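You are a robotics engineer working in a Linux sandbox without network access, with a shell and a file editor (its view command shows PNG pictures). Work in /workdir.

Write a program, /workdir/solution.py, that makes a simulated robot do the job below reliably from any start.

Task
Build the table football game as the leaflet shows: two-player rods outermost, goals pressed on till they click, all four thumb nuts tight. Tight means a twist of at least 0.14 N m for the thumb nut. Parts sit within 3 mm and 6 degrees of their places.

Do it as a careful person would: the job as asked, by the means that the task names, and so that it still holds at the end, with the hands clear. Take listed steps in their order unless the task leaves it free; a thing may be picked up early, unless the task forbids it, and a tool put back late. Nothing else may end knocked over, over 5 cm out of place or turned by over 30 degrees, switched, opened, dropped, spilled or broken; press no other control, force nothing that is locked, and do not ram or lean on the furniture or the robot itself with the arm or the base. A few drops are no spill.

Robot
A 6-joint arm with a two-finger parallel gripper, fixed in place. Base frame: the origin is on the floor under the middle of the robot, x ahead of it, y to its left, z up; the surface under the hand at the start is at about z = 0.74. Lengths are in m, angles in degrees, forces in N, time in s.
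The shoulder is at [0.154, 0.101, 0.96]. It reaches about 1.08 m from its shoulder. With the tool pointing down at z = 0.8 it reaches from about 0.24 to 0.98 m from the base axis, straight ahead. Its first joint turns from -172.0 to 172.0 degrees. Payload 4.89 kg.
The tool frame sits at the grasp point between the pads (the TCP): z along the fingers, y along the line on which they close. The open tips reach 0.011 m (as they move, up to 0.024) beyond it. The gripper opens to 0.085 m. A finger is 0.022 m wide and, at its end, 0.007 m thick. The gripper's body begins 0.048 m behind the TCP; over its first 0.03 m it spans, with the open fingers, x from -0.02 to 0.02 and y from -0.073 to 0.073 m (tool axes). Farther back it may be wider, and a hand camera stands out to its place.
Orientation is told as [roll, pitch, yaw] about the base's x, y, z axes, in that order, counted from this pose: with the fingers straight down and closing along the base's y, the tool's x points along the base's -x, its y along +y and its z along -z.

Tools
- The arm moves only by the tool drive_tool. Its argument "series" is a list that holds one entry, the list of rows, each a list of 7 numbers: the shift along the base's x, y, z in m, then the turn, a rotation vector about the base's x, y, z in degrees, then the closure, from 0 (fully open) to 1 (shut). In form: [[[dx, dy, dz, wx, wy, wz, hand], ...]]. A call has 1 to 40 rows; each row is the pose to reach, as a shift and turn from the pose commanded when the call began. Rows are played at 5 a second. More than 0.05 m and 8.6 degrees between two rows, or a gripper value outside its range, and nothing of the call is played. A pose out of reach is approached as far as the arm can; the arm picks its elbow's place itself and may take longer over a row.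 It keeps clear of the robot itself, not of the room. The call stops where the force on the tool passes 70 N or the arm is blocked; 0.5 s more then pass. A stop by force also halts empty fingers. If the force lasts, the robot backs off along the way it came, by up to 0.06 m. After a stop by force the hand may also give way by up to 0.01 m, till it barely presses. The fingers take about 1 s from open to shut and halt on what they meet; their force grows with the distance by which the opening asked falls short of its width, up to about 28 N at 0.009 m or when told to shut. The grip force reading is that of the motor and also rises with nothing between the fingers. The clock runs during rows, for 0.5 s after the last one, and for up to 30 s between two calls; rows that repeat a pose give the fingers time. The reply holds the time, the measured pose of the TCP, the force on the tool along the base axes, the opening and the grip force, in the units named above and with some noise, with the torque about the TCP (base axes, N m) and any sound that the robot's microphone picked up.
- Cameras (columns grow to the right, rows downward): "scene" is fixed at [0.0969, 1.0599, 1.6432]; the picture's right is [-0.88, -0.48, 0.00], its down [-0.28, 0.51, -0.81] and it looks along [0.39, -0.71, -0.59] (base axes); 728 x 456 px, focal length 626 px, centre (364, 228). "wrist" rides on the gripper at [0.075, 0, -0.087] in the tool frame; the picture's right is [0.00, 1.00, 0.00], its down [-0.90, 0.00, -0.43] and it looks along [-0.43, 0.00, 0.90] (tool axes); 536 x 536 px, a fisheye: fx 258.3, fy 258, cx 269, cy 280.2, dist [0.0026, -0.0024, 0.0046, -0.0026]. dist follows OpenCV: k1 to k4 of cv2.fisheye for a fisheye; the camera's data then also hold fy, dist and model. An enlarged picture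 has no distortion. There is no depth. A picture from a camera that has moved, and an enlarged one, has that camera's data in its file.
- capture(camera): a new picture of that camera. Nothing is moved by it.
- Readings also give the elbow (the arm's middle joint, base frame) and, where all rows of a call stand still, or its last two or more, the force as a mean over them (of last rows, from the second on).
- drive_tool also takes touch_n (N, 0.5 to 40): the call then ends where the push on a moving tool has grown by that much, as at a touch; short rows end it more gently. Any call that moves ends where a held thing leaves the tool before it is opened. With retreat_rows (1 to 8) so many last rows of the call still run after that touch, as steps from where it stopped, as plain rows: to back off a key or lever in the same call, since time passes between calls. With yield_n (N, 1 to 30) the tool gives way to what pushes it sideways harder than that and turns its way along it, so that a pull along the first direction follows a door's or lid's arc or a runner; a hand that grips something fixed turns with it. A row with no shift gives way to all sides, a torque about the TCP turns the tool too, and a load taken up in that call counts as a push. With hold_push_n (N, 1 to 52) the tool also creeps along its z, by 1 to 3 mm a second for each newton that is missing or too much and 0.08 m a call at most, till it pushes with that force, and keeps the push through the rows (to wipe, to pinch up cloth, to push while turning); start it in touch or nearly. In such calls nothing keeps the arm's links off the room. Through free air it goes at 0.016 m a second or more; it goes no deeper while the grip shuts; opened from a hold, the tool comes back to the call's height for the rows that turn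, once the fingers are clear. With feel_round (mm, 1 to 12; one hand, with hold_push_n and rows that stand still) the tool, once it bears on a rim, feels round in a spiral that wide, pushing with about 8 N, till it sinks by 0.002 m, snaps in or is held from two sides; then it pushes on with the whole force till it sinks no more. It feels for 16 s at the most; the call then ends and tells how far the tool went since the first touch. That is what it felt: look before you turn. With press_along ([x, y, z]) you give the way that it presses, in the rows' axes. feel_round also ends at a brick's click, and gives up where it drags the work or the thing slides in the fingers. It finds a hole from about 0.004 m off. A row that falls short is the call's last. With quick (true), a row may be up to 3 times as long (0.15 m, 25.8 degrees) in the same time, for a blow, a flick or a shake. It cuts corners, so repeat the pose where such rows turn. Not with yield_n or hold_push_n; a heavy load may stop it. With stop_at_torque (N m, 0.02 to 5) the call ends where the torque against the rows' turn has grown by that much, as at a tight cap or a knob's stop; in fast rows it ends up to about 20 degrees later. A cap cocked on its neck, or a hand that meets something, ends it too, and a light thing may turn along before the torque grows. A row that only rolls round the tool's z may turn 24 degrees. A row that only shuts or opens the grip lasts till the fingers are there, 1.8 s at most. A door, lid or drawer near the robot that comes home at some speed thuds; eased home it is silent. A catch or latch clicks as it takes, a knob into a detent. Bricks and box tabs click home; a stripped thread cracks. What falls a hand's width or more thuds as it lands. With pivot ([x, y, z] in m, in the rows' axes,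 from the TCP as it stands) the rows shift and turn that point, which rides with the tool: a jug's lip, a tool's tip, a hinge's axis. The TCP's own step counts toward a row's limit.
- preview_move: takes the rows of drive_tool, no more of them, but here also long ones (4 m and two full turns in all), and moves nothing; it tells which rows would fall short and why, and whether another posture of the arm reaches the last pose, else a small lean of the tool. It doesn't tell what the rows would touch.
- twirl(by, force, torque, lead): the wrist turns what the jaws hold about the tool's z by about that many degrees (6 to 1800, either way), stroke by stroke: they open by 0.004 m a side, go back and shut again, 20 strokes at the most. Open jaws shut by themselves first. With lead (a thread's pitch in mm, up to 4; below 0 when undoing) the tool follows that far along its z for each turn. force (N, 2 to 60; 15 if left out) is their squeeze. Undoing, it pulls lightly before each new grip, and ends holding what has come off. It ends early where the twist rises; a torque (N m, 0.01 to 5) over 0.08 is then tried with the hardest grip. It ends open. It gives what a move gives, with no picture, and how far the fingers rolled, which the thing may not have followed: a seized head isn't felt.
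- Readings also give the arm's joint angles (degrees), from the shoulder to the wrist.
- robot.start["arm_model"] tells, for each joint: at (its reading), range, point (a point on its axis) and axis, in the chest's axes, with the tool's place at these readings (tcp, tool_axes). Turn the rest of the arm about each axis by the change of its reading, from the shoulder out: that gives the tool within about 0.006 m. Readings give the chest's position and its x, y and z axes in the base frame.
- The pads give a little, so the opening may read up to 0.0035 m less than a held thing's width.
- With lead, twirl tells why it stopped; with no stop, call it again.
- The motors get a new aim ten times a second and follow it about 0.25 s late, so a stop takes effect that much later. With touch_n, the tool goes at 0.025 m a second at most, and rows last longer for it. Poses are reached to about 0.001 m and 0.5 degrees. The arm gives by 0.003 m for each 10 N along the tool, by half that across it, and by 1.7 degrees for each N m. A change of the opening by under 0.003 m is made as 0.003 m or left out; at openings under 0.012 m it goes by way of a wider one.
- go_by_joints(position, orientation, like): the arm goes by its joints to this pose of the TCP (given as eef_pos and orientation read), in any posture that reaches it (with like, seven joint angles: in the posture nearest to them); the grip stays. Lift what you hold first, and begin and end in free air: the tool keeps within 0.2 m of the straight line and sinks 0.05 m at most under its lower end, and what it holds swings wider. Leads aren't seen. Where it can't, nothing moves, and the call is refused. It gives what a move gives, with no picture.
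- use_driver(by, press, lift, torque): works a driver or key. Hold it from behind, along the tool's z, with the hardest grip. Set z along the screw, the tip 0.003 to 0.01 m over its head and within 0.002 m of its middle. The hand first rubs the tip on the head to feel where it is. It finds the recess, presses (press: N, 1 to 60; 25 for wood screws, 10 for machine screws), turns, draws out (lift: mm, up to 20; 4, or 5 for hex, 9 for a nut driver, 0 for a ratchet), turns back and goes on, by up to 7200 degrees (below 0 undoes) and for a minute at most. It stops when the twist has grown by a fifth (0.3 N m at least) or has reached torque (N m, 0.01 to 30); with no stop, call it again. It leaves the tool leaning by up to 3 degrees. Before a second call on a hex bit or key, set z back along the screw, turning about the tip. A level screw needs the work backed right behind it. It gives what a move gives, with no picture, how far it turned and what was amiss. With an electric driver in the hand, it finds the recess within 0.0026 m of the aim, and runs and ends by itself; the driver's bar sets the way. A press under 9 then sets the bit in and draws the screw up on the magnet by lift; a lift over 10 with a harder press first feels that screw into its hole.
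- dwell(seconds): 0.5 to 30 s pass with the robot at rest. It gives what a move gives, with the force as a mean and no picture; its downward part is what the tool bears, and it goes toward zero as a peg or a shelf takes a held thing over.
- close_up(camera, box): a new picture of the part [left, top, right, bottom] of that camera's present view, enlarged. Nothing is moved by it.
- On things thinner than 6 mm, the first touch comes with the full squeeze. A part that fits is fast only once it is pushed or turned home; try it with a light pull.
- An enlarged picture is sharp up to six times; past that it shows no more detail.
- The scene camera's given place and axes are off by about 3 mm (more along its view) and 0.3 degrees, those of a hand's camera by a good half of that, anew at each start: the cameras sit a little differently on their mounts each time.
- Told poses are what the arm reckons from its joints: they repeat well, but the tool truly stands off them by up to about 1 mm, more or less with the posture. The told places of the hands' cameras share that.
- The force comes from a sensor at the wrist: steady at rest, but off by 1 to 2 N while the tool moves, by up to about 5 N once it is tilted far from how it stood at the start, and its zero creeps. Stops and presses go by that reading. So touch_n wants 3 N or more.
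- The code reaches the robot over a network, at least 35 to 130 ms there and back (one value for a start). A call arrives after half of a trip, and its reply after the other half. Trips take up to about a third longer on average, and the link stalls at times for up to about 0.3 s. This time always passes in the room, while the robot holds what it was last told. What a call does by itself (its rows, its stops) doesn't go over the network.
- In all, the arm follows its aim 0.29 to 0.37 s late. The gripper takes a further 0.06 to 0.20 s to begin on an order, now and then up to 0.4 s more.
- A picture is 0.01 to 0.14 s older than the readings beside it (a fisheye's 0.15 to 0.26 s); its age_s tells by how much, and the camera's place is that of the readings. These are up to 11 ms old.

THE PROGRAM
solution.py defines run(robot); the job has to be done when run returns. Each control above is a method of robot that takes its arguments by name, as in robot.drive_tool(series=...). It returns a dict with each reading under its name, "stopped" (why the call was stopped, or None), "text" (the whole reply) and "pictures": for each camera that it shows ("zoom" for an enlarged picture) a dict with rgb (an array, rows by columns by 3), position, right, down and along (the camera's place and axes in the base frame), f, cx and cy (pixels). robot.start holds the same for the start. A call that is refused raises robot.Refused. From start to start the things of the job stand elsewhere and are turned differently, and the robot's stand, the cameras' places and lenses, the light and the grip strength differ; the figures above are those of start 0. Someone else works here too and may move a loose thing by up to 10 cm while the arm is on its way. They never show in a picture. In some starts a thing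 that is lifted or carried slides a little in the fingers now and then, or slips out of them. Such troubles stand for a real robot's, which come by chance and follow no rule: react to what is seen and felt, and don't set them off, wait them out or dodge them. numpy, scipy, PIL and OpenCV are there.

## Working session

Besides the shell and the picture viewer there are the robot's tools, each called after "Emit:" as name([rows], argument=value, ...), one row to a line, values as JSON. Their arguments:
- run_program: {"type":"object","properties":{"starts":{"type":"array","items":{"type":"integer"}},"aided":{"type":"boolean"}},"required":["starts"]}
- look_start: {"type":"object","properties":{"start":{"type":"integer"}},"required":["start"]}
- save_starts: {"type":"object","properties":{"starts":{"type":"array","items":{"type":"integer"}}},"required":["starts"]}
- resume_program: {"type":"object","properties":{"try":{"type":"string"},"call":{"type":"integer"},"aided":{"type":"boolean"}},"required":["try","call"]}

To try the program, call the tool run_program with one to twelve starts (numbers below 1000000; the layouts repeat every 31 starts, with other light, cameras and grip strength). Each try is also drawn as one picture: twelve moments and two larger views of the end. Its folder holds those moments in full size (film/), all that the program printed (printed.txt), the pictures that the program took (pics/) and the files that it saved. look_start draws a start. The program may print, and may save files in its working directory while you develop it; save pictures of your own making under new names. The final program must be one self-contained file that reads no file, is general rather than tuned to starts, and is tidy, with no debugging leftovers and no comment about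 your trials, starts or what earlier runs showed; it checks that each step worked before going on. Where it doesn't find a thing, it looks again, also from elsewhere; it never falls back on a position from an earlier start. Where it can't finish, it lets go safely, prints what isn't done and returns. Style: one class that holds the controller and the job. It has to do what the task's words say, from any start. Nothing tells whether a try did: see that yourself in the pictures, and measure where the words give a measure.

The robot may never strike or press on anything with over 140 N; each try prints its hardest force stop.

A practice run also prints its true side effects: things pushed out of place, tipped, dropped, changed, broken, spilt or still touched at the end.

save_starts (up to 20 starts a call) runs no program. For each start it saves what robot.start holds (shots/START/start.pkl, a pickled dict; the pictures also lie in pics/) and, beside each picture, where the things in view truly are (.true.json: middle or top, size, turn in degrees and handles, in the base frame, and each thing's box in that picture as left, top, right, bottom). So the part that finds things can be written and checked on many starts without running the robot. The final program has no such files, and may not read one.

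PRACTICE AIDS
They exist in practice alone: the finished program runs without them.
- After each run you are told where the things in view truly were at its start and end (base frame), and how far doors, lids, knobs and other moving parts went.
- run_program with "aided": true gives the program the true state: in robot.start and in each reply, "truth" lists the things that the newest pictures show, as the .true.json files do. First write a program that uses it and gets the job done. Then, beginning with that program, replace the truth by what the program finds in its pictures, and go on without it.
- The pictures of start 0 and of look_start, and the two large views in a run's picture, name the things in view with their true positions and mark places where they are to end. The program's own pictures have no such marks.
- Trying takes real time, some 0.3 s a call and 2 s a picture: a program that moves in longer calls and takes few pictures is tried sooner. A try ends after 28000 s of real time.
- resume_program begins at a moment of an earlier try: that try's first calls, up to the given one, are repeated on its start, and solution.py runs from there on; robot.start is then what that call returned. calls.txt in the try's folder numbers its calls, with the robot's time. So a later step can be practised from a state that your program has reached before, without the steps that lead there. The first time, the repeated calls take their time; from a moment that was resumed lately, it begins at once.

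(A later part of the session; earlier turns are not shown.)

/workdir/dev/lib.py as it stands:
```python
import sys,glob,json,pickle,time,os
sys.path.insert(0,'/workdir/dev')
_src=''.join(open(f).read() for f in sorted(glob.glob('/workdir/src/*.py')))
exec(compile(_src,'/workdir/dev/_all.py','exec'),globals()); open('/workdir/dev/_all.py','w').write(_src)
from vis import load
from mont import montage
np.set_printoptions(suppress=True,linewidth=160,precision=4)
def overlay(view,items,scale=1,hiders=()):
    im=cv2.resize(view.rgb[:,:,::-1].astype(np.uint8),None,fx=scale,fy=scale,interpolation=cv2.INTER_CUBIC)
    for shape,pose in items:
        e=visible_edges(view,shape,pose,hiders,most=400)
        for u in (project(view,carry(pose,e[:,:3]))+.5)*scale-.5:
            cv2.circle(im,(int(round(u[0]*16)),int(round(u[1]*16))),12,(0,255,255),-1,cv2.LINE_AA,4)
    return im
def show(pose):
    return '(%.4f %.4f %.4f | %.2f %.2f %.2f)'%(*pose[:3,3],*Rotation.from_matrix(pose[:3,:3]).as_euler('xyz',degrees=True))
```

```bash
cd /workdir && cat src/a_geometry.py src/b_models.py src/e_arm.py
```

```text
"""Builds the table football game of the leaflet.

Every part is known by a small solid model. The hand's camera finds a part by
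its colour and outline and then fits the model's edges to the picture. A held
part and its seat are measured in the same way before they are put together.
Poses are 4 x 4 matrices; the models are written in mm, all else is in m.
"""
import functools
import itertools
import re
from types import SimpleNamespace as Record

import cv2
import numpy as np
from scipy.optimize import least_squares
from scipy.spatial import ConvexHull
from scipy.spatial.transform import Rotation

MM = 0.001
X, Y, Z = np.eye(3)


# ------------------------------------------------------------------ poses

def shift(x=0.0, y=0.0, z=0.0):
    pose = np.eye(4)
    pose[:3, 3] = x, y, z
    return pose


def turn(axes, *degrees):
    pose = np.eye(4)
    pose[:3, :3] = Rotation.from_euler(axes, np.squeeze(degrees), degrees=True).as_matrix()
    return pose


def small_motion(step):
    """The pose given by a shift and a rotation vector (radians)."""
    pose = shift(*step[:3])
    pose[:3, :3] = Rotation.from_rotvec(step[3:]).as_matrix()
    return pose


def motion_of(pose):
    return np.r_[pose[:3, 3], Rotation.from_matrix(pose[:3, :3]).as_rotvec()]


def inverse(pose):
    result = np.eye(4)
    result[:3, :3] = pose[:3, :3].T
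    result[:3, 3] = -pose[:3, :3].T @ pose[:3, 3]
    return result


def carry(pose, points):
    return np.asarray(points) @ pose[:3, :3].T + pose[:3, 3]


def unit(vectors):
    return vectors / np.maximum(np.linalg.norm(vectors, axis=-1, keepdims=True), 1e-12)


def heading(vector):
    return np.degrees(np.arctan2(vector[1], vector[0]))


def wrap(degrees):
    return (degrees + 180) % 360 - 180


def apart(first, second):
    """Distance and angle (degrees) between two poses."""
    step = motion_of(inverse(first) @ second)
    return np.linalg.norm(step[:3]), np.degrees(np.linalg.norm(step[3:]))


# ----------------------------------------------------------------- models

def model(colour=None, period=360):
    """An empty model: convex solids, fixed edges and the outlines of round bodies.

    It looks the same when turned by the period (degrees) about its z; a twin looks
    nearly the same after half a turn, and one that repeats does so after a shift along
    its x. The slack is given if it can rest at any tilt.
    """
    return Record(colour=colour, period=period, twin=period == 360, repeats=False, slack=None,
                  yaws=range(0, max(period, 1), 10), solids=[], edges=[], rounds=[])


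def add_solid(shape, corners, colour=None):
    corners = np.array(corners, float) * MM
    hull = ConvexHull(corners)
    skin = [np.linspace(start, end, int(np.linalg.norm(end - start) / (4 * MM)) + 2)
            for face in corners[hull.simplices] for start, end in itertools.combinations(face, 2)]
    shape.solids.append(Record(corners=corners, planes=np.unique(hull.equations.round(7), axis=0),
                               skin=np.vstack(skin), colour=colour or shape.colour))


def add_edge(shape, start, end, line=False, seam=False):
    start, end = np.array(start, float), np.array(end, float)
    length = np.linalg.norm(end - start)
    for share in np.linspace(0, 1, max(1, int(length / 1.5)) + 2)[1:-1]:
        point = start + share * (end - start)
        shape.edges.append([*point * MM, *(end - start) / length, line, seam])


def add_circle(shape, middle, radius, axis=Z, line=False):
    first, second = np.roll(axis, 1), np.roll(axis, 2)
    for angle in np.linspace(0, 2 * np.pi, max(16, int(4 * radius)), endpoint=False):
        point = middle + radius * (np.cos(angle) * first + np.sin(angle) * second)
        along = np.cos(angle) * second - np.sin(angle) * first
        shape.edges.append([*point * MM, *along, line, False])


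def add_box(shape, xs, ys, zs, colour=None, edges=True):
    corners = np.array(list(itertools.product(xs, ys, zs)), float)
    add_solid(shape, corners, colour)
    for start, end in itertools.combinations(corners, 2):
        if edges and np.count_nonzero(start != end) == 1:
            add_edge(shape, start, end, seam=True)


def add_round(shape, origin, axis, profile, colour=None, rims=(), outline=True):
    """A convex body of revolution; the profile lists (place along the axis, radius)."""
    angles = np.linspace(0, 2 * np.pi, 12, endpoint=False)
    ring = np.outer(np.cos(angles), np.roll(axis, 1)) + np.outer(np.sin(angles), np.roll(axis, 2))
    add_solid(shape, np.vstack([origin + at * axis + r * ring for at, r in profile]), colour)
    for (at0, r0), (at1, r1) in zip(profile, profile[1:]) if outline else ():
        for share in np.linspace(0, 1, max(1, int(abs(at1 - at0) / 1.5)) + 2)[1:-1]:
            middle = origin + (at0 + share * (at1 - at0)) * axis
            shape.rounds.append([*middle * MM, *axis, (r0 + share * (r1 - r0)) * MM,
                                 (r1 - r0) / (at1 - at0)])
    for index in rims:
        add_circle(shape, origin + profile[index][0] * axis, profile[index][1], axis)


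def depth_in(shape, points):
    """How deep the points lie in the model; outside, minus their rough distance to it."""
    heights = points @ shape.planes[..., :3].reshape(-1, 3).T + shape.planes[..., 3].ravel()
    return -heights.reshape(len(points), *shape.planes.shape[:2]).max(2).min(1)


def gap(first, first_pose, second, second_pose, enough):
    """The room between two models, if it is less than enough; below 0 where they overlap."""
    between = carry(first_pose, first.middle) - carry(second_pose, second.middle)
    if np.linalg.norm(between) > first.radius + second.radius + enough:
        return enough
    relative = inverse(first_pose) @ second_pose
    for shape, points in ((first, carry(relative, second.skin)), (second, carry(inverse(relative), first.skin))):
        points = points[((points > shape.low - enough) & (points < shape.high + enough)).all(1)]
        if len(points):
            enough = min(enough, -depth_in(shape, points).max())
    return enough


def finish(shape, rests=(), fallen=(), racked=None):
    """Packs the model into arrays and drops the seams between boxes that adjoin.

    The rests tell how it stands on the table and the fallen ones how it lies there;
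    racked is its height in its rack.
    """
    most = max(len(solid.planes) for solid in shape.solids)
    shape.planes = np.array([np.resize(solid.planes, (most, 4)) for solid in shape.solids])
    shape.corners = np.vstack([solid.corners for solid in shape.solids])
    shape.low, shape.high = shape.corners.min(0), shape.corners.max(0)
    shape.middle = (shape.low + shape.high) / 2
    coloured = np.vstack([solid.corners for solid in shape.solids if solid.colour == shape.colour])
    shape.heart = (coloured.min(0) + coloured.max(0)) / 2
    shape.radius = np.linalg.norm(shape.corners - shape.middle, axis=1).max()
    edges = np.array(shape.edges, float).reshape(-1, 8)
    first, second = np.roll(edges[:, 3:6], 1, 1), np.roll(edges[:, 3:6], 2, 1)
    filled = sum(depth_in(shape, edges[:, :3] + 0.2 * MM * (a * first + b * second)) > 0
                 for a in (-1, 1) for b in (-1, 1)) if len(edges) else np.zeros(0)
    shape.edges = edges[(edges[:, 7] == 0) | (filled % 2 == 1), :7]
    skin = np.vstack([solid.skin for solid in shape.solids])
    shape.skin = np.vstack([skin[np.unique(skin // (4 * MM), axis=0, return_index=True)[1]], shape.corners])
    shape.rounds = np.array(shape.rounds, float).reshape(-1, 8)
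    shape.rests, shape.fallen = ([shift(z=-carry(rest, shape.corners)[:, 2].min()) @ rest for rest in group]
                                 for group in (rests, fallen))
    shape.rests += [shift(z=racked * MM)] if racked else []
    return shape


UPRIGHT = np.eye(4)
BOARD, WALL, RAIL = 20, 50, 10                  # heights
STUD_X, STUD_Y, STUD_TOP = 145, 88, 68
PIN_X, PIN_Y, PIN_TOP = 173.6, 41, 6.4
NOTCHES, NOTCH_DEPTH = (-96, -32, 32, 96), 10
ROD_HEIGHT = WALL - NOTCH_DEPTH + 3


def pitch_model():
    """The board: x runs from the red end to the blue one, z = 0 is its top."""
    shape = model('green')
    add_box(shape, (-156, 156), (-102, 102), (-BOARD, 0), edges=False)
    add_circle(shape, -0.15 * Y, 23.4, line=True)
    lines = [((0, -78), (0, 78)), ((-129, 78.4), (129, 78.4)), ((-129, -78.7), (129, -78.7))]
    for s, colour in ((-1, 'red'), (1, 'blue')):
        add_box(shape, (156 * s, 195 * s), (-102, 102), (-BOARD, 0), colour, edges=False)
        add_box(shape, (99 * s, 129 * s), (-41, 41), (-1, 0), colour, edges=False)
        add_box(shape, (-195, 195), (101 * s, 102 * s), (-BOARD, 0), 'other', edges=False)
        add_box(shape, (194 * s, 195 * s), (-102, 102), (-BOARD, 0), 'other', edges=False)
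        add_edge(shape, (156 * s, -102, 0), (156 * s, 102, 0))
        add_edge(shape, (195 * s, -102, 0), (195 * s, 102, 0))
        add_edge(shape, (-195, 102 * s, 0), (195, 102 * s, 0))
        lines += [((129.6 * s, -78), (129.6 * s, 78)), ((98.9 * s, -41), (98.9 * s, 41)),
                  ((100 * s, 41.35), (128 * s, 41.35)), ((100 * s, -41.65), (128 * s, -41.65))]
        for t in (-1, 1):
            add_round(shape, np.array([STUD_X * s, STUD_Y * t, 0]), Z, [(0, 3), (STUD_TOP, 3)],
                      colour='other', outline=False)
    for start, end in lines:
        add_edge(shape, (*start, 0), (*end, 0), line=True)
    return finish(shape, [UPRIGHT])


def end_wall_model():
    """Along y, standing on z = 0; the grooves for the side walls face +x."""
    shape = model('black')
    add_box(shape, (-11, 11), (-30, 30), (32, WALL))
    for s in (-1, 1):
        add_box(shape, (-11, 11), (30 * s, 83.45 * s), (0, WALL))
        add_box(shape, (-11, 6), (83.45 * s, 92.55 * s), (0, WALL))
        add_box(shape, (-11, 11), (92.55 * s, 101.9 * s), (0, WALL))
        add_round(shape, 22 * s * Y, Z, [(WALL, 3), (WALL + 6, 3)], colour='other', rims=[1])
        for z in (0, WALL):
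            add_circle(shape, np.array([0, STUD_Y * s, z]), 3.8)
    return finish(shape, [UPRIGHT], [turn('y', 90), turn('y', -90)])


def side_wall_model():
    """Along x, standing on z = 0."""
    shape = model('white', 180)
    shape.repeats = True
    end, floor = 138.5, WALL - NOTCH_DEPTH
    cuts = [-end] + [notch + s * 3.7 for notch in NOTCHES for s in (-1, 1)] + [end]
    add_box(shape, (-end, end), (-4, 4), (0, floor), edges=False)
    outline = [(end - 3, 0), (3 - end, 0), (-end, 3)]
    for left, right in zip(cuts[::2], cuts[1::2]):
        add_box(shape, (left, right), (-4, 4), (floor - 1, WALL), edges=False)
        outline += ([(left, WALL)] if left == -end else
                    [(left, floor), (left, WALL - 2), (left + 2, WALL)])
        outline += ([(right, WALL), (right, 3)] if right == end else
                    [(right - 2, WALL), (right, WALL - 2), (right, floor)])
    for (x0, z0), (x1, z1) in zip(outline, outline[1:] + outline[:1]):
        add_edge(shape, (x0, -4, z0), (x0, 4, z0))
        for y in (-4, 4):
            add_edge(shape, (x0, y, z0), (x1, y, z1))
    return finish(shape, [], [UPRIGHT, turn('x', 90)], racked=8)


def rail_model():
    """Along x, lying on z = 0."""
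    shape = model('brown', 180)
    shape.repeats = True
    add_box(shape, (-156, 156), (-11, 11), (0, RAIL))
    for z in (0, RAIL):
        for x, radius in ((-STUD_X, 3.8), (0, 6), (STUD_X, 3.8)):
            add_circle(shape, np.array([x, 0, z]), radius)
    return finish(shape, [], [UPRIGHT, turn('x', 90)], racked=24)


def goal_model(colour):
    """Along y, standing on z = 0; its mouth faces +x."""
    shape = model(colour)
    add_box(shape, (-16, 16), (-30, 30), (31, 34))
    add_box(shape, (-16, -13), (-30, 30), (0, 31))
    for s in (-1, 1):
        add_box(shape, (-16, 16), (30 * s, 33 * s), (0, 34))
        add_box(shape, (-8, 8), (33 * s, 49 * s), (0, 4))
        for z in (0, 4):
            add_circle(shape, np.array([0, PIN_Y * s, z]), 2.85)
    return finish(shape, [UPRIGHT], [turn('y', 90), turn('y', -90), turn('y', 180)])


def score_bar_model(colour):
    """Along y, standing on z = 0; the beads are at +y."""
    shape = model(colour)
    add_box(shape, (-8, 8), (-42, 42), (0, 9))
    for s in (-1, 1):
        add_box(shape, (-5, 5), (38.5 * s, 42 * s), (9, 26))
        for z in (0, 9):
            add_circle(shape, np.array([0, 22 * s, z]), 3.55)
    add_round(shape, 20 * Z, Y, [(-38.5, 1.2), (2, 1.2)], colour='other')
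    for k in range(5):
        add_round(shape, 20 * Z + (5.4 + 7.35 * k) * Y, Y, [(-3.3, 3.5), (-1.6, 5), (1.6, 5), (3.3, 3.5)])
    return finish(shape, [UPRIGHT], [turn('y', 90), turn('y', -90)])


def rod_model(colour, players):
    """Along y, its handle at -y; the origin is on the axis, amid the players."""
    shape = model(colour)
    shape.slack, shape.twin = (5, 5, 5, 5, 10, 5), False
    origin = np.zeros(3)
    add_round(shape, origin, Y, [(-114, 3), (120, 3)], colour='other', rims=[1])
    add_round(shape, origin, Y, [(-168, 8.1), (-165, 8.5), (-146, 8.7), (-121, 7.2)], rims=[0])
    add_round(shape, origin, Y, [(-121, 7.2), (-114, 8.8)], rims=[1])
    for s in (-1, 1):
        add_round(shape, 63 * s * Y, Y, [(-3, 5.25), (3, 5.25)], colour='other', rims=[0, 1])
    for y in players:
        add_box(shape, (-3, 3), (y - 5.6, y + 5.6), (-36, -27))
        add_round(shape, y * Y, Z, [(-27, 3.1), (-4, 5.4), (5, 6.3), (9, 2.5)])
        add_round(shape, y * Y, Z, [(9, 2.5), (12, 4.35), (15.5, 4.35), (19.4, 1.5)])
    standing = turn('x', 12.8) if len(players) == 2 else UPRIGHT
    return finish(shape, [standing], [turn('y', 90), turn('y', -90)], racked=48)


def nut_model():
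    shape = model('brass', 0)
    add_round(shape, np.zeros(3), Z, [(0, 10.05), (12, 10.05)], rims=[0, 1])
    for z in (0, 12):
        add_circle(shape, z * Z, 4.25)
    return finish(shape, [UPRIGHT], [turn('x', 90)])


def ball_model():
    shape = model('white', 0)
    angles = np.radians(np.arange(-75, 76, 15))
    for axis in (X, Y):
        add_round(shape, 10 * Z, axis, list(zip(10.05 * np.sin(angles), 10.05 * np.cos(angles))))
    return finish(shape, [UPRIGHT])


def rod_rack_model():
    shape = model('wood', 180)
    add_box(shape, (-100, 100), (-84, 84), (0, 8))
    for s in (-1, 1):
        add_box(shape, (-100, 100), (84 * s, 92 * s), (0, 52))
    return finish(shape, [UPRIGHT])


def wall_rack_model():
    shape = model('wood', 180)
    add_box(shape, (-62, 62), (-104, 104), (0, 8))
    for s in (-1, 1):
        add_box(shape, (62 * s, 78 * s), (-104, 104), (0, 24))
    return finish(shape, [UPRIGHT])


def tray_model():
    shape = model('wood', 180)
    add_box(shape, (-18, 18), (-50, 50), (0, 12))
    return finish(shape, [UPRIGHT])


def peg_board_model():
    """A game that stands nearby, with room for its tall pegs on either half."""
    shape = model('wood', 180)
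    add_box(shape, (-30, 30), (-113, 113), (0, 20))
    add_box(shape, (-14, 14), (-100, 100), (20, 175), 'other', edges=False)
    return finish(shape, [UPRIGHT])


def leaflet_model():
    """It faces the robot and leans back toward +x."""
    shape = model('paper')
    shape.twin, shape.yaws = False, range(-20, 21, 5)
    slope = np.array([0.5, 0, 0.866])
    for low, high, colour in ((0, 70, None), (0, 302, 'other')):
        add_solid(shape, [at * slope + (x, y, 0) for at in (low, high) for x in (0, 4) for y in (-208, 208)],
                  colour)
    add_edge(shape, -208 * Y, 208 * Y)
    for y in (-208, 208):
        add_edge(shape, y * Y, y * Y + 302 * slope)
    return finish(shape, [UPRIGHT])


def tip_reach(opening):
    """How far the fingertips reach beyond the TCP (m)."""
    return np.sqrt(0.05715 ** 2 - (opening / 2 - 0.0054) ** 2) - 0.0329


@functools.cache
def hand_model(opening, whole=True):
    """The gripper in the tool's frame; if whole, with its camera and the wrist."""
    shape = model()
    gap, tip = opening / MM / 2, tip_reach(opening) / MM
    for s in (-1, 1):
        add_box(shape, (-11, 11), (gap * s, (gap + 7.5) * s), (tip - 38, tip), edges=False)
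        add_box(shape, (-8, 8), ((gap + 7) * s, (gap + 14) * s), (tip - 45, tip - 6), edges=False)
        links = [(13.5, gap + 1, tip - 42), (13.5, gap + 13, tip - 39), (13.5, gap + 30, tip - 45),
                 (18, 5, -80), (18, gap * 0.8 + 3, tip - 58), (10, 62 + gap / 4, -66), (10, 68, -95)]
        add_solid(shape, [(x * t, y * s, z) for x, y, z in links for t in (-1, 1)])
    add_solid(shape, [(x * t, y * s, z) for x, y, z in ((18, 22, -50), (18, 43, -80), (18, 43, -105))
                      for s in (-1, 1) for t in (-1, 1)])
    if whole:
        add_round(shape, np.zeros(3), Z, [(-290, 44), (-180, 44), (-102, 39)], outline=False)
        add_box(shape, (-58, -30), (-18, 18), (-126, -86), edges=False)
        add_box(shape, (30, 99), (-18, 18), (-130, -84), edges=False)
    return finish(shape)


# -------------------------------------------------------------------- arm

DOWN = turn('y', 180)                   # the tool's axes at orientation [0, 0, 0]
FULL_OPENING = 0.085
FIRST_JOINT = np.array([0.06, 0.0, 0.96])
SIDE_OFFSET, WRIST_LINK, TOOL_LENGTH, ARM_LENGTH = 0.1336, 0.0997, 0.2423, 0.817
ROLL_LIMIT = 170


def wrist_of(place, pointing):
    """The frame from which the last joint counts, and how far the arm is stretched."""
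    wrist = place - TOOL_LENGTH * pointing - FIRST_JOINT
    first = np.arctan2(wrist[1], wrist[0]) - np.arcsin(min(1, SIDE_OFFSET / np.hypot(*wrist[:2])))
    back = unit(np.cross([-np.sin(first), np.cos(first), 0], pointing))
    frame = shift(*place)
    frame[:3, :3] = np.array([back, np.cross(pointing, back), pointing]).T
    joint = wrist + WRIST_LINK * back
    return frame, np.hypot(joint @ [np.cos(first), np.sin(first), 0], joint[2])


def roll_of(pose):
    frame, _ = wrist_of(pose[:3, 3], pose[:3, 2])
    return heading(pose[:3, 0] @ frame[:3, :3])


def reachable(pose, roll_limit=ROLL_LIMIT):
    _, stretch = wrist_of(pose[:3, 3], pose[:3, 2])
    return 0.22 < stretch < ARM_LENGTH - 0.012 and abs(roll_of(pose)) < roll_limit


def tool_pose(place, yaw=0.0, pitch=0.0):
    return shift(*place) @ turn('yz', pitch, yaw) @ DOWN


def path(start, end, stride, swing):
    """Poses along the straight line, turning the way that the last joint allows."""
    rolls = roll_of(start), roll_of(end)
    count = max(1, int(np.linalg.norm(end[:3, 3] - start[:3, 3]) / stride + 0.999))
    while True:
        poses = [start]
        for share in np.linspace(0, 1, count + 1)[1:]:
            place, pointing = (start[:3, k] + share * (end[:3, k] - start[:3, k]) for k in (3, 2))
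            roll = rolls[0] + share * (rolls[1] - rolls[0])
            poses.append(wrist_of(place, unit(pointing))[0] @ turn('z', roll))
        widest = max(apart(*pair)[1] for pair in zip(poses, poses[1:]))
        if widest <= swing:
            return poses[1:]
        count = max(count + 1, int(count * min(widest / swing, 4)))


def route(corners, stride, swing):
    """The paths from each corner to the next."""
    return [pose for start, end in zip(corners, corners[1:]) if not np.allclose(start, end)
            for pose in path(start, end, stride, swing)]


def nearest_on(line, pose):
    """The pose on the way through the line's poses that is nearest to the given one."""
    way = [start @ small_motion(share * motion_of(inverse(start) @ end))
           for start, end in zip(line, line[1:]) for share in np.linspace(0, 1, 21)]
    return min(way, key=lambda one: np.dot(apart(one, pose), (1, 0.5 * MM)))


def within_reach(pose):
    """The pose, drawn in toward the robot as far as is needed."""
    inward = shift(*unit((FIRST_JOINT - pose[:3, 3]) * [1, 1, 0]) * 0.01)
    while wrist_of(pose[:3, 3], pose[:3, 2])[1] > ARM_LENGTH - 0.012:
        pose = inward @ pose
    return pose


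# ---------------------------------------------------------------- the kit

def kind(shape, width, holds, depth, floor, entry, turns=(0, 180), bears=2, stand_off=0, rolls=False):
    """How a part is handled; lengths are given in mm.

    It is held across its width at one of the holds, the best first, with the fingertips
    that deep beyond it but not under the floor. The turns are the ways in which the
    fingers may close, 0 being along its y. A part that rolls keeps its pose between
    slanted fingers. It comes down the stand-off behind its seat, meets its guides at the
    entry height over the seat, and is as far in as it goes by itself once it bears.
    """
    return Record(shape=shape, width=width * MM, holds=np.array(holds) * MM, depth=depth * MM,
                  floor=floor * MM, entry=entry * MM, turns=turns, bears=bears * MM,
                  stand_off=stand_off * MM, rolls=rolls)


def kit():
    """The kinds of parts, in the order in which they are looked for."""
    kinds, across, any_way = {}, (90, 270), range(0, 360, 15)
    for colour in ('red', 'blue'):
        kinds[f'{colour} goal'] = kind(goal_model(colour), 66, [(0, 0, 23)], 11, 7, PIN_TOP, bears=3.2, stand_off=3)
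        kinds[f'{colour} three-player rod'] = kind(
            rod_model(colour, (-50, 0, 50)), 6, [(0, y, 0) for y in (-25, 25, -90)], 9, -20, 10, across, 5, rolls=True)
        kinds[f'{colour} two-player rod'] = kind(
            rod_model(colour, (-38, 38)), 6, [(0, y, 0) for y in (-15, 0, 15, -90)], 9, -20, 10, across, 5, rolls=True)
        kinds[f'{colour} score bar'] = kind(
            score_bar_model(colour), 16, [(0, y, 5) for y in (0, -15, 15, -28, 28)], 4, 1, 6, across, 2.5)
    kinds['end wall'] = kind(
        end_wall_model(), 22, [(0, 0, 41), (0, -45, 38), (0, 45, 38)], 14, 15, STUD_TOP, across, 3)
    kinds['side wall'] = kind(side_wall_model(), 8, [(x, 0, 36) for x in (0, -30, 30)], 14, 18, WALL, bears=3)
    kinds['top rail'] = kind(rail_model(), 22, [(x, 0, 5) for x in (0, -30, 30)], 5, 0.5, STUD_TOP - WALL, bears=3)
    kinds['ball'] = kind(ball_model(), 20, [(0, 0, 10)], 6, 3, 2, any_way, 3.5, rolls=True)
    kinds['thumb nut'] = kind(nut_model(), 20, [(0, 0, 7)], 5, 2, STUD_TOP - WALL - RAIL, any_way, 8)
    return kinds


def leaflet_steps():
    """Each part's seat on the board, in the leaflet's order."""
    steps = [('end wall', -STUD_X, 0, 0, 0), ('end wall', STUD_X, 0, 0, 180),
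             ('side wall', 0, STUD_Y, 0, 0), ('side wall', 0, -STUD_Y, 0, 0),
             ('red goal', -PIN_X, 0, 0, 0), ('blue goal', PIN_X, 0, 0, 180),
             ('red three-player rod', NOTCHES[2], 0, ROD_HEIGHT, 0),
             ('red two-player rod', NOTCHES[0], 0, ROD_HEIGHT, 0),
             ('blue three-player rod', NOTCHES[1], 0, ROD_HEIGHT, 180),
             ('blue two-player rod', NOTCHES[3], 0, ROD_HEIGHT, 180),
             *[('top rail', 0, STUD_Y * s, WALL, 0) for s in (1, -1)],
             *[('thumb nut', STUD_X * s, STUD_Y * t, WALL + RAIL, 0) for s, t in ((1, 1), (-1, -1), (-1, 1), (1, -1))],
             ('red score bar', -STUD_X, 0, WALL, 180), ('blue score bar', STUD_X, 0, WALL, 180),
             *[('ball', 0, STUD_Y * s, WALL + RAIL - 2, 0) for s in (1, -1)]]
    return [Record(name=name, seat=shift(x * MM, y * MM, z * MM) @ turn('z', yaw), part=None, tries=0)
            for name, x, y, z, yaw in steps]


def grasps_of(kind):
    """The ways to hold a part: cost, the tool in the part's frame, and the same once the fingers are shut."""
    grasps = []
    for (rank, hold), yaw, lean, slant in itertools.product(
            enumerate(kind.holds), kind.turns, range(-50, 51, 10), (0, -8, 8, -16, 16, -24, 24)):
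        if slant and len(kind.turns) > 2:
            continue
        square = shift(*hold) @ turn('yz', lean, yaw) @ DOWN
        forward = shift(z=kind.depth - tip_reach(kind.width))
        tool = square @ turn('x', slant) @ forward
        tips = [(x, y, tip_reach(kind.width)) for x in (-0.011, 0.011)
                for y in (-kind.width / 2 - 0.007, kind.width / 2 + 0.007)]
        rise = shift(z=max(0, kind.floor - carry(tool, tips)[:, 2].min()))
        if rise[2, 3] < 0.6 * kind.depth + 3 * MM:
            grasps.append(Record(cost=(rank + 1) // 2 * 1.5 + abs(lean) / 10 + abs(slant) / 3, tool=rise @ tool,
                                 shut=rise @ (tool if kind.rolls else square @ forward)))
    return sorted(grasps, key=lambda grasp: grasp.cost)
```

```bash
cd /workdir && sed -n 170,240p src/f_control.py; cat dev/mock.py dev/lg.sh
```

```text
        """Finds how the camera sits on the hand from views of the board from all round."""
        sights = []
        for yaw in (-135, -45, 45, 135):
            place = self.pitch.pose[:3, 3] + [-0.04, 0, 0.19]
            self.travel(tool_pose(place, yaw + heading(place - FIRST_JOINT) - 12))
            view = self.look()
            pose, share, _ = fit([view], self.pitch.shape, self.pitch.pose, (5, 5, 5, 1, 1, 1), 6 * MM)
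            if share > 0.5:
                sights.append((view.told, inverse(view.pose) @ pose))
        level = shift(*self.pitch.pose[:2, 3], TABLE + BOARD * MM) @ turn('z', heading(self.pitch.pose[:, 0]))

        def misfit(guess):
            camera, board = small_motion(guess[:6]), level @ small_motion(guess[6:])
            scatter = [motion_of(inverse(board) @ told @ camera @ seen) / np.repeat([0.3 * MM, 0.002], 3)
                       for told, seen in sights]
            return np.concatenate([*scatter, guess / [*[2 * MM] * 3, *[0.004] * 3, 1, 1, 0.5 * MM, 0.001, 0.001, 1]])

        best = least_squares(misfit, np.zeros(12), x_scale=MM, loss='soft_l1').x
        self.correction, self.pitch.pose = small_motion(best[:6]), level @ small_motion(best[6:])

    def measure_board(self, view):
        """Measures the board anew, and moves the parts that sit on it along."""
        seated = [thing for thing in self.things if thing.seat is not None]
        shape, start = self.pitch.shape, self.pitch.pose
        pose, share, count = fit([view], shape, start, (1.5, 1.5, 1, 0.15, 0.15, 0.4), 3 * MM, self.known(self.pitch))
        if share < 0.6 and count > 40:
            pose, share, count = fit([view], shape, start, (6, 6, 1, 0.15, 0.15, 2), 10 * MM, self.known(self.pitch))
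        moved = share < 0.6 and count > 40
        if moved:
            views = (self.look_at(start[:3, 3], 0.3, yaw) for yaw in (0, 90, -90))
            poses = (find([other], shape, shape.rests, self.known(self.pitch, *seated), self.on_table)
                     for other in views)
            pose = next((pose for pose in poses if pose is not None), start)
        self.pitch.pose = pose
        for thing in seated:
            thing.pose = pose @ thing.seat
        if moved:
            raise Trouble('the board is not where it was')

    def locate(self, part, view):
        """Measures a loose part, near where it was. Returns whether the view shows it."""
        rests = part.shape.rests + (part.shape.fallen if part.pose[2, 2] < 0.9 else [])
        pose = find([view], part.shape, rests, self.known(part), self.on_table, part.pose)
        if pose is not None:
            part.pose = pose if part.shape.period or pose[2, 2] < 0.9 else shift(*pose[:3, 3])
        return pose is not None

    def measure_load(self, view):
        """Measures how the part lies between the fingers."""
        part, tool = self.load, self.tool()
        shape, roll = part.shape, 10 if part.shape.slack else 0.3
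        freedom = (2, 0.8, 1.5, roll, 1.5, 0.3) if shape.period else (2, 0.8, 0.3, 0.2, 0.2, 0.2)
        pose, share, _ = fit([view], shape, tool @ self.held, freedom, 2 * MM, axes=tool)
        support = 1.05 * max(edge_support(view, shape, pose), 0) + 20
        slips = [tool @ shift(z=drop) @ turn('y', tilt) @ self.held
                 for drop in (0, 6 * MM) for tilt in ((0,) if part.name == 'ball' else (0, -5, 5, -12, 12))]
        for start in [slid_to_match(view, shape, pose, tool[:3, 0], 0.02), *slips]:
            other, other_share, _ = fit([view], shape, start, (4, 0.8, 4, roll, 4, 0.3), 4 * MM, axes=tool)
            other_support = edge_support(view, shape, other)
            if other_support > support:
                pose, share, support = other, other_share, other_support
        if share < 0.45:
            raise Trouble('it is not seen in the hand')
        distance, angle = apart(tool @ self.held, pose)
        part.pose, self.held = pose, inverse(tool) @ pose
        if distance > 4 * MM or angle > (12 if shape.slack else 3):
            raise Trouble('it has slid in the fingers')

    def sits(self, part, seat, view):
        """Whether the view shows the part in the seat."""
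        goal = self.pitch.pose @ seat
"""Control flow and planning against a kinematic stand-in, from a saved survey."""
from lib import *
import hook
class Mock:
    class Refused(Exception): pass
    def __init__(s,aim):
        s.pose=aim; s.w=0.085; s.n=0; s.g=None; s.F=0; s.start=s.rep(); s.seat=None; s.rows=0; s.tw=0
    def rep(s,**k):
        o=Rotation.from_matrix((s.pose@inverse(DOWN))[:3,:3]).as_euler('xyz',degrees=True)
        return dict({'eef_pos':list(s.pose[:3,3]),'orientation':list(o),'force':[0,0,s.F],'ft_torque':[0,0,0],'width':s.w,'stopped':None,'text':'heard: snap','time':0},**k)
    def drive_tool(s,series,quick=False,**k):
        rows=np.array(series[0]); assert 1<=len(rows)<=40; s.rows+=len(rows); s.n+=1
        prev=s.pose; base=s.pose
        for r in rows:
            p=small_motion(np.r_[0,0,0,np.radians(r[3:6])])@base; p[:3,3]=base[:3,3]+r[:3]
            d,a=apart(prev,p); assert d<=0.05*(3 if quick else 1) and a<=8.6*(3 if quick else 1),(d,a); prev=p
            if not reachable(p,175.5) and wrist_of(p[:3,3],p[:3,2])[1]>ARM_LENGTH-0.008 or abs(roll_of(p))>175: print('   unreachable row',show(p),roll_of(p))
            if quick and not s.g.has_room(p,max(s.w,0.085*(1-r[6])),s.g.known(s.g.load),-0.003,s.g.load): print('   collides',show(p))
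        s.pose=p; w=0.085*(1-rows[-1,6])
        s.w=max(w,s.target) if w==0 else w
        s.F=5 if s.seat is not None and s.g.load and (inverse(s.g.pitch.pose)@s.pose@s.g.held)[2,3]<s.seat[2,3]+0.0005 else 0
        return s.rep()
    def twirl(s,by,**k): return s.rep(**{'fingers rolled':by,'stopped':'twist' if by>200 else None})
def go(f,verbose=False):
    st=pickle.load(open(f,'rb')); m=Mock(st['aim']); g=TableFootball(m); m.g=g
    hook.restore(globals(),g,f); g.survey=lambda:None
    g.look=lambda:None; g.measure_load=lambda v:None; g.measure_board=lambda v:None
    def loc(p,v): m.target=g.kinds[p.name].width; return True
    g.locate=loc
    def sits(p,seat,v): p.pose=g.pitch.pose@seat; return True
    g.sits=sits
    low=g.lower
    def lower(seat,*a): m.seat=seat; low(seat,*a); m.seat=None
    g.lower=lower
    notes=[]
    pick=g.pick
    def mypick(part,goal):
        pick(part,goal); t=np.degrees(np.arccos(-g.aim[2,2])); c=np.linalg.norm(carry(g.held,part.shape.heart)[:2])
        if t>3: notes.append('%s lean %.0f'%(part.name,t))
    g.pick=mypick
    sa=g.set_aside
    def mysa(): p=g.load; sa(); notes.append('aside %.2f,%.2f'%tuple(p.pose[:2,3]))
    g.set_aside=mysa
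    step=g.do_step; g.do_step=lambda s:s.part or step(s)
    t0=time.time(); g.build(); print(f,'%.0fs'%(time.time()-t0),m.n,'calls',*notes,sep=' | ')
if __name__=='__main__':
    for f in sys.argv[1:]: go(f)
#!/bin/bash
# lg.sh run from to : compact log between call numbers
awk -v a=$2 -v b=${3:-99999} '/^#[0-9]+/{n=substr($1,2)+0} n>=a&&n<=b' /workdir/runs/$1/log.txt | grep -v -E "capture|^> (measure_|locate|let_go|pick|fit_in|check)|^  view|^KEYS" | sed "s/, / /g; s/'//g; s/ drive / /; s/{quick: True}/q/; s/  */ /g; s/{touch_n: \([0-9]*\)}/t\1/; s/ g4[0-9]//; s/ g0//; s/STOP stopped in row/STOP/; s/: the force on.*//; s/ t[0-9]*\.[0-9] / /" | cut -c1-${4:-200}
```

```bash
cd /workdir && cat src/c_vision.py src/d_search.py
```

```text
# --------------------------------------------------------------- pictures

def view_of(picture, correction=np.eye(4)):
    """A picture with its camera's pose; the correction acts in the camera's own frame."""
    left, _, right = np.linalg.svd(np.array([picture[k] for k in ('right', 'down', 'along')]).T)
    told = shift(*picture['position'])
    told[:3, :3] = left @ right
    return Record(rgb=np.asarray(picture['rgb'], np.float32), told=told, pose=told @ correction,
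                  focal=np.array([picture['f'], picture.get('fy', picture['f'])]),
                  centre=np.array([picture['cx'], picture['cy']]) - 0.5,
                  fisheye=picture.get('dist'), hiders=[], maps={})


def project(view, points):
    local = (points - view.pose[:3, 3]) @ view.pose[:3, :3]
    if view.fisheye is None:
        return local[..., :2] / np.maximum(local[..., 2:], 1e-4) * view.focal + view.centre
    off_axis = np.maximum(np.linalg.norm(local[..., :2], axis=-1, keepdims=True), 1e-9)
    angle = np.arctan2(off_axis, local[..., 2:])
    angle = angle * np.polyval([*view.fisheye[::-1], 1], np.minimum(angle, 1.3) ** 2)
    return local[..., :2] / off_axis * angle * view.focal + view.centre


def in_picture(view, pixels, margin=0):
    size = np.array(view.rgb.shape[1::-1])
    inside = ((pixels >= margin) & (pixels <= size - 1 - margin)).all(-1)
    if view.fisheye is not None:
        inside &= np.linalg.norm(pixels - view.centre, axis=-1) < 1.08 * view.focal[0] - margin
    return inside


def sample(image, pixels, border=0):
    pixels = pixels.astype(np.float32)
    return cv2.remap(image, pixels[..., 0], pixels[..., 1], cv2.INTER_LINEAR,
                     borderValue=(border,) * 4)


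def hidden(points, eye, shape, pose, grow=-0.15 * MM):
    """Which points the model hides from the eye."""
    back = inverse(pose)
    points, eye = carry(back, points), carry(back, eye)
    rays = eye - points
    nearest = np.clip(((shape.middle - points) * rays).sum(1) / (rays * rays).sum(1), 0, 1)
    near = np.linalg.norm(points + nearest[:, None] * rays - shape.middle, axis=1) < shape.radius + MM
    normals = shape.planes[..., :3].reshape(-1, 3).T
    size = (near.sum(), *shape.planes.shape[:2])
    height = (points[near] @ normals).reshape(size) + shape.planes[..., 3] - grow
    rate = (rays[near] @ normals).reshape(size)
    rate[rate == 0] = 1e-12
    crossing = -height / rate
    enter = np.where(rate < 0, crossing, 0).max(2)
    leave = np.where(rate > 0, crossing, 1).min(2)
    near[near] = (np.maximum(enter, 0) < np.minimum(leave, 1)).any(1)
    return near


def visible_edges(view, shape, pose, hiders=(), most=700):
    """Points on the edges that the view shows: place, direction, and whether it is a white line."""
    eye = carry(inverse(pose), view.pose[:3, 3])
    edges = [shape.edges]
    middle, axis, radius, slope = np.split(shape.rounds, [3, 6, 7], axis=1)
    to_eye = eye - middle
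    height = (to_eye * axis).sum(1, keepdims=True)
    across = to_eye - height * axis
    cosine = (radius + slope * height) / np.maximum(np.linalg.norm(across, axis=1, keepdims=True), 1e-9)
    for side in (-1, 1):
        outward = (cosine * unit(across)
                   + side * np.sqrt(np.maximum(1 - cosine ** 2, 0)) * np.cross(axis, unit(across)))
        outline = np.hstack([middle + radius * outward, unit(axis + slope * outward), 0 * radius])
        edges.append(outline[np.abs(cosine[:, 0]) < 0.98])
    edges = np.vstack(edges)
    edges = edges[in_picture(view, project(view, carry(pose, edges[:, :3])), 6)]
    edges = edges[::len(edges) // (3 * most) + 1]
    edges = edges[~hidden(carry(pose, edges[:, :3]), view.pose[:3, 3], shape, pose)]
    edges = edges[::len(edges) // most + 1]
    for other, where in [*view.hiders, *hiders]:
        edges = edges[~hidden(carry(pose, edges[:, :3]), view.pose[:3, 3], other, where, 0.7 * MM)]
    return edges


def match_edges(view, pose, edges, reach):
    """Looks across each edge, up to the reach, for the step in the picture that belongs to it."""
    points = carry(pose, edges[:, :3])
    pixels = project(view, points)
    along = unit(project(view, points + 0.1 * MM * edges[:, 3:6] @ pose[:3, :3].T) - pixels)
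    normal = along[:, ::-1] * [1, -1]
    gradient = np.stack([((project(view, points + 0.1 * MM * axis) - pixels) * normal).sum(1)
                         for axis in np.eye(3)], 1) / (0.1 * MM)
    scale = np.linalg.norm(gradient, axis=1)
    spread = np.maximum(reach * scale, 1.5)[:, None]
    is_line = edges[:, 6:] > 0
    stride = np.maximum(np.maximum(spread / 18, 0.5), is_line * 0.3 * MM * scale[:, None])
    steps = np.arange(-26, 27) * stride
    across = pixels[:, None] + normal[:, None] * steps[..., None]
    profile = sum(sample(view.rgb, across + k * along[:, None]) for k in (-2, -1, 0, 1, 2)) / 5
    taps = np.arange(-7, 8)
    step_kernel = taps * np.exp(-taps ** 2 / 6)
    line_kernel = (1 - taps ** 2 / 7) * np.exp(-taps ** 2 / 14)
    light = (profile + 10) ** 2.2
    gain = 8 / 2.2 / light[:, 18:35].mean(1, keepdims=True) ** (1.7 / 2.2)
    step = cv2.filter2D(light * gain, -1, step_kernel[None] / step_kernel[8:].sum())
    line = cv2.filter2D(profile.min(2), -1, (line_kernel - line_kernel.mean())[None] / 4)
    strength = np.where(is_line, line - 8, np.sqrt((step ** 2).mean(2))).clip(0)
    strength *= in_picture(view, across, 4)
    peaks = (strength >= np.roll(strength, 1, 1)) & (strength > np.roll(strength, -1, 1))
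    merit = peaks * (np.abs(steps) <= spread) * strength / (strength + 25) * np.exp(-(steps / spread) ** 2)
    best, rows = np.clip(merit.argmax(1), 1, 51), np.arange(len(edges))
    before, peak, after = (strength[rows, best + k] for k in (-1, 0, 1))
    offset = steps[rows, best] + stride[:, 0] * (after - before) / np.maximum(4 * peak - 2 * (before + after), 1e-6)
    weight = np.clip((peak - 3) / 12, 0, 1) * (merit.max(1) > 0)
    return Record(points=points, pixels=pixels, normal=normal, gradient=gradient, scale=scale,
                  offset=np.where(weight > 0, offset, 0), weight=weight)


def fit(views, shape, pose, freedom, reach=3 * MM, hiders=(), axes=None):
    """Fits the model's edges to the views.

    The freedom tells how far the pose is expected to be off: mm along and degrees
    about the given axes (the model's own by default). Returns the pose, the share
    of the visible edges that were met, and how many there were.
    """
    anchor = shift(*carry(pose, shape.middle))
    anchor[:3, :3] = (pose if axes is None else axes)[:3, :3]
    prior = np.diag(1 / np.r_[np.array(freedom[:3]) * MM, np.radians(freedom[3:])] ** 2)
    start, step, share, count = inverse(anchor) @ pose, np.zeros(6), 0.0, 0
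    for stage in (1, 0.7, 0.5, 0.3, 0.2, 0.12, 0.08):
        frame = anchor @ small_motion(step)
        matches = []
        for view in views:
            edges = visible_edges(view, shape, frame @ start, hiders)
            if len(edges):
                matches.append(match_edges(view, frame @ start, edges, max(reach * stage, 0.5 * MM)))
        count = sum(len(match.points) for match in matches)
        if count < 12:
            return pose, 0.0, count
        points, gradient, scale, offset, weight = (
            np.concatenate([getattr(match, key) for match in matches])
            for key in ('points', 'gradient', 'scale', 'offset', 'weight'))
        gradient = gradient @ anchor[:3, :3]
        lever = (points - frame[:3, 3]) @ anchor[:3, :3]
        jacobian = np.hstack([gradient, np.cross(lever, gradient)])
        noise = np.hypot(0.5, 0.1 * MM * scale)
        change = np.zeros(6)
        for _ in range(6):
            miss = offset - jacobian @ change
            tolerance = np.maximum(0.4 * reach * stage * scale, 1.5 * noise)
            trust = weight / (1 + (miss / tolerance) ** 2) ** 2 / noise ** 2 * min(1, 60 / count)
            change = np.linalg.solve(jacobian.T * trust @ jacobian + prior,
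                                     jacobian.T @ (trust * offset) - prior @ step)
        moved = small_motion(np.r_[np.zeros(3), change[3:]]) @ small_motion(np.r_[np.zeros(3), step[3:]])
        step = np.r_[step[:3] + change[:3], motion_of(moved)[3:]]
        share = np.mean((weight > 0.15) & (np.abs(miss) < np.maximum(1.0, 0.35 * MM * scale)))
    return anchor @ small_motion(step) @ start, share, count


def edge_support(view, shape, pose, hiders=()):
    """The model's edge points that the view bears out, less those that it does not."""
    edges = visible_edges(view, shape, pose, hiders, most=5000)
    if not len(edges):
        return 0.0
    match = match_edges(view, pose, edges, 0.8 * MM)
    near = np.abs(match.offset) < np.maximum(1.0, 0.5 * MM * match.scale)
    return (2 * match.weight * near - 1).sum()


def slid_to_match(view, shape, pose, direction, span, hiders=()):
    """Slides the model along the direction to where the view bears out most of its edges."""
    poses = [shift(*direction * offset) @ pose for offset in np.arange(-span, span, 1.5 * MM)]
    return max([pose, *poses], key=lambda one: edge_support(view, shape, one, hiders))


# ---------------------------------------------------------- finding things

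TABLE = 0.74
CELL, PLAN_CORNER, PLAN_SIZE = 2.5 * MM, np.array([0.0, -1.1]), (520, 880)
PLAN_LEVEL = TABLE + 0.02


def colours_of(view):
    """The picture's colour classes, judged against the colour of the table."""
    logs = np.log(cv2.GaussianBlur(view.rgb, (0, 0), 0.7) + 4)
    red, blue, light = logs[..., 0] - logs[..., 1], logs[..., 2] - logs[..., 1], logs[..., 1]
    table = (red < -0.02) & (red > -0.35) & (blue > -0.03) & (blue < 0.22) & (light > 4.0)
    table[int(0.63 * len(table)):] = False
    usual = [np.median(c[table]) if table.sum() > 2000 else fallback
             for c, fallback in ((red, -0.12), (blue, 0.08), (light, 4.8))]
    red, blue, light = red - usual[0], blue - usual[1], light - usual[2]
    warm = red - blue
    white = (warm > 0.17) & (warm < 0.52) & (red > 0.05) & (blue < -0.04) & (light > -0.25)
    paper = cv2.morphologyEx(np.uint8(white), cv2.MORPH_OPEN, np.ones((4, 4)))
    return {'red': (red > 0.35) & (blue > -0.4 * red) & (blue < 0.2),
            'blue': (blue > 0.2) & (red < 0.12),
            'green': (red < -0.15) & (blue < -0.25),
            'white': white,
            'paper': cv2.morphologyEx(paper, cv2.MORPH_CLOSE, np.ones((37, 37))),
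            'black': ((np.hypot(red - 0.12, blue + 0.05) < 0.22) & (light < -0.12)
                      & ((warm > 0.14) | (light < -0.95))),
            'brown': (red > 0.28) & (blue < -0.4 * red) & (blue > -1.02 * red),
            'wood': (blue < -0.95 * red) & (blue > -2 * red) & (warm > 0.5),
            'brass': (red > 0.03) & (blue < -1.8 * red) & (warm > 0.55),
            'table': (np.hypot(red, blue) < 0.1) & (light > -0.9)}


def paint(view, shape, pose, *colours):
    """The outlines of the model's solids, as the view shows them on the plan (in 1/16 cells)."""
    eye, outlines = view.pose[:3, 3], []
    for solid in shape.solids:
        if not colours or solid.colour in colours:
            rays = carry(pose, solid.corners) - eye
            places = eye[:2] + rays[:, :2] * (PLAN_LEVEL - eye[2]) / np.minimum(rays[:, 2:], -5 * MM)
            outlines.append(cv2.convexHull(((places - PLAN_CORNER) / CELL * 16).round().astype(np.int32)))
    return outlines


def fill(outlines, size=PLAN_SIZE, corner=(0, 0)):
    mask = np.zeros(size[::-1], np.uint8)
    for outline in outlines:
        cv2.fillConvexPoly(mask, outline - 16 * np.int32(corner), 255, cv2.LINE_AA, 4)
    return (mask > 200).astype(np.uint8)


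def evidence(view, colour, known):
    """A plan of the table: 1 where the colour is, -1 where it is not, 0 where hidden or explained."""
    if not view.maps:
        cells = np.stack(np.meshgrid(*map(np.arange, PLAN_SIZE)), -1) * CELL + PLAN_CORNER
        pixels = project(view, np.dstack([cells, np.full(cells.shape[:2], PLAN_LEVEL)]))
        covered = fill([outline for hider in view.hiders for outline in paint(view, *hider)])
        seen = in_picture(view, pixels, 3) & (cv2.dilate(covered, np.ones((7, 7))) == 0)
        view.maps = {name: ((sample(np.float32(mask), pixels) > 0.5) * 2 - 1).astype(np.int8) * seen
                     for name, mask in colours_of(view).items()}
    explained = fill([outline for other in known for outline in paint(view, *other, colour, 'other')])
    plan = view.maps[colour].astype(np.float32)
    plan[(cv2.dilate(explained, np.ones((5, 5))) > 0) & (plan > 0)] = 0
    return plan


def stencil(view, shape, pose, colour):
    """Weights for the model's outline and the margin round it, and their corner on the plan."""
    outlines = paint(view, shape, pose, colour)
    spots = np.vstack(outlines).reshape(-1, 2) // 16
    corner = spots.min(0) - 4
    size = np.minimum(spots.max(0) + 6 - corner, 400)
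    inside, whole = fill(outlines, size, corner), fill(paint(view, shape, pose), size, corner)
    margin = cv2.dilate(inside, np.ones((7, 7))) > cv2.dilate(whole, np.ones((3, 3)))
    return np.float32(inside / max(inside.sum(), 1) - margin / max(margin.sum(), 1)) / 2, corner


def slide(view, plan, shape, pose, colour, box=None, reach=0):
    """Shifts the model to where it matches the plan best, with its thickest place within the box.

    Returns the match, 1 at best, and the pose.
    """
    weights, corner = stencil(view, shape, pose, colour)
    low, size = corner - reach, np.array([2 * reach + 1] * 2)
    if box is not None:
        low, size = box[:2] - cv2.minMaxLoc(cv2.GaussianBlur(weights, (0, 0), 2.5))[3], box[2:4]
    window = cv2.warpAffine(plan, np.float32([[1, 0, -low[0]], [0, 1, -low[1]]]),
                            size + weights.shape[::-1] - 1, flags=cv2.INTER_NEAREST)
    _, match, _, place = cv2.minMaxLoc(cv2.matchTemplate(window, weights, cv2.TM_CCORR))
    eye = view.pose[2, 3]
    scale = (eye - carry(pose, shape.heart)[2]) / (eye - PLAN_LEVEL)
    return match, shift(*(low + place - corner) * CELL * scale) @ pose


def likeness(view, shape, pose, known):
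    """How well the model's colours match the view."""
    colours = {solid.colour for solid in shape.solids} - {'other'}
    return np.mean([slide(view, evidence(view, colour, known), shape, pose, colour, reach=1)[0]
                    for colour in colours])


def spun(shape, pose, degrees):
    middle = shift(*carry(pose, shape.heart))
    return middle @ turn('z', degrees) @ inverse(middle) @ pose


def search(view, shape, rests, known, near=None):
    """The places in the view that look like the model: (match, pose), the best first."""
    plan = evidence(view, shape.colour, known)
    blobs = cv2.morphologyEx(np.uint8(plan > 0), cv2.MORPH_OPEN, np.ones((2, 2)))
    blobs = cv2.morphologyEx(blobs, cv2.MORPH_CLOSE, np.ones((3, 3)))
    _, _, boxes, middles = cv2.connectedComponentsWithStats(blobs)
    found = []
    for box, middle in zip(boxes[1:], middles[1:] * CELL + PLAN_CORNER):
        if box[4] < 15 or near is not None and np.linalg.norm(middle - near[:2]) > 0.16 + shape.radius:
            continue
        for rest in rests:
            start = shift(*middle - carry(rest, shape.heart)[:2], TABLE) @ rest
            if not 0.12 < box[4] / max((stencil(view, shape, start, shape.colour)[0] > 0).sum(), 1) < 20:
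                continue
            yaws = shape.yaws if rest[2, 2] > 0.9 else range(0, 360, 10)
            tries = [slide(view, plan, shape, spun(shape, start, yaw), shape.colour, box) for yaw in yaws]
            match, pose = max(tries, key=lambda one: one[0])
            for step in (0, 5, 2.5, 1.2) if match > 0.15 else ():
                match, pose = max((slide(view, plan, shape, spun(shape, pose, by), shape.colour, reach=5)
                                   for by in {-step, 0, step}), key=lambda one: one[0])
            found.append((match, pose))
    return sorted(found, key=lambda one: -one[0])


def raised_clear(view, shape, pose, known):
    """Slides a model that would lie within other things up its line of sight, till it rests on them."""
    ray = view.pose[:3, 3] - carry(pose, shape.middle)
    for rise in np.arange(0, 0.033, 0.002):
        raised = shift(*ray * rise / ray[2]) @ pose
        if all(gap(shape, raised, *other, 0) > -2.5 * MM for other in known):
            return raised
    return pose


def fit_resting(view, shape, pose, known, reach=5 * MM):
    if shape.slack:
        return fit([view], shape, pose, shape.slack, reach, known)
    return fit([view], shape, pose, (5, 5, 1.5 if shape.period else 0.4, 0.3, 0.3, 3), reach, known, axes=np.eye(4))


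def right_way_round(views, shape, pose, known):
    """Tells a model's pose from its twin."""
    def merit(pose):
        return sum(edge_support(view, shape, fit_resting(view, shape, pose, known, 3 * MM)[0], known)
                   / (len(shape.edges) + len(shape.rounds)) + likeness(view, shape, pose, known) for view in views)

    middle = shift(*shape.middle)
    twin = pose @ middle @ turn('z', 180) @ inverse(middle)
    views = [view for view in views if likeness(view, shape, pose, known) > 0.1]
    return max(pose, twin, key=merit)


def find(views, shape, rests, known, allowed, guess=None):
    """The pose of the model that the views bear out best, or None. With a guess, it looks near that."""
    near = None if guess is None else carry(guess, shape.middle)
    tries = [(match, pose, view) for view in views for match, pose in search(view, shape, rests, known, near)
             if match > 0.25 and allowed(carry(pose, shape.middle))]
    tries = sorted(tries, key=lambda one: -one[0])[:5]
    tries = [(raised_clear(view, shape, pose, known) if shape.radius < 0.06 else pose, view)
             for match, pose, view in tries if match > tries[0][0] - 0.3]
    best, found = 0.85, None
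    for pose, view in tries + [(guess, view) for view in views if guess is not None]:
        pose, share, _ = fit_resting(view, shape, pose, known)
        twins = [spun(shape, pose, by) for by in ((0, 180) if shape.twin else (0,))]
        match = max(likeness(view, shape, twin, known) for twin in twins)
        echo = max([likeness(other, shape, pose, known) for other in views if other is not view], default=0)
        clash = min([gap(shape, pose, *other, 0) for other in known], default=0) < -4.5 * MM
        merit = match + share + 0.4 * echo - 0.3 * clash
        if match > 0.25 and merit > best:
            best, found, witness = merit, pose, view
    if found is not None and shape.repeats:
        found = slid_to_match(witness, shape, found, found[:3, 0], 0.08, known)
        found = fit_resting(witness, shape, found, known, 3 * MM)[0]
    return right_way_round(views, shape, found, known) if shape.twin and found is not None else found


def table_outline(views):
    """The near part of the table top, as a convex outline on the plan."""
    cells = []
    for view in views:
        top = cv2.erode(np.uint8(evidence(view, 'table', []) > 0), np.ones((3, 3)))
        top[:, int((0.92 - PLAN_CORNER[0]) / CELL):] = 0
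        _, labels, boxes, _ = cv2.connectedComponentsWithStats(top)
        cells.append(np.argwhere(labels == 1 + boxes[1:, 4].argmax())[:, ::-1])
    return cv2.convexHull(np.float32(np.vstack(cells) * CELL + PLAN_CORNER))
```

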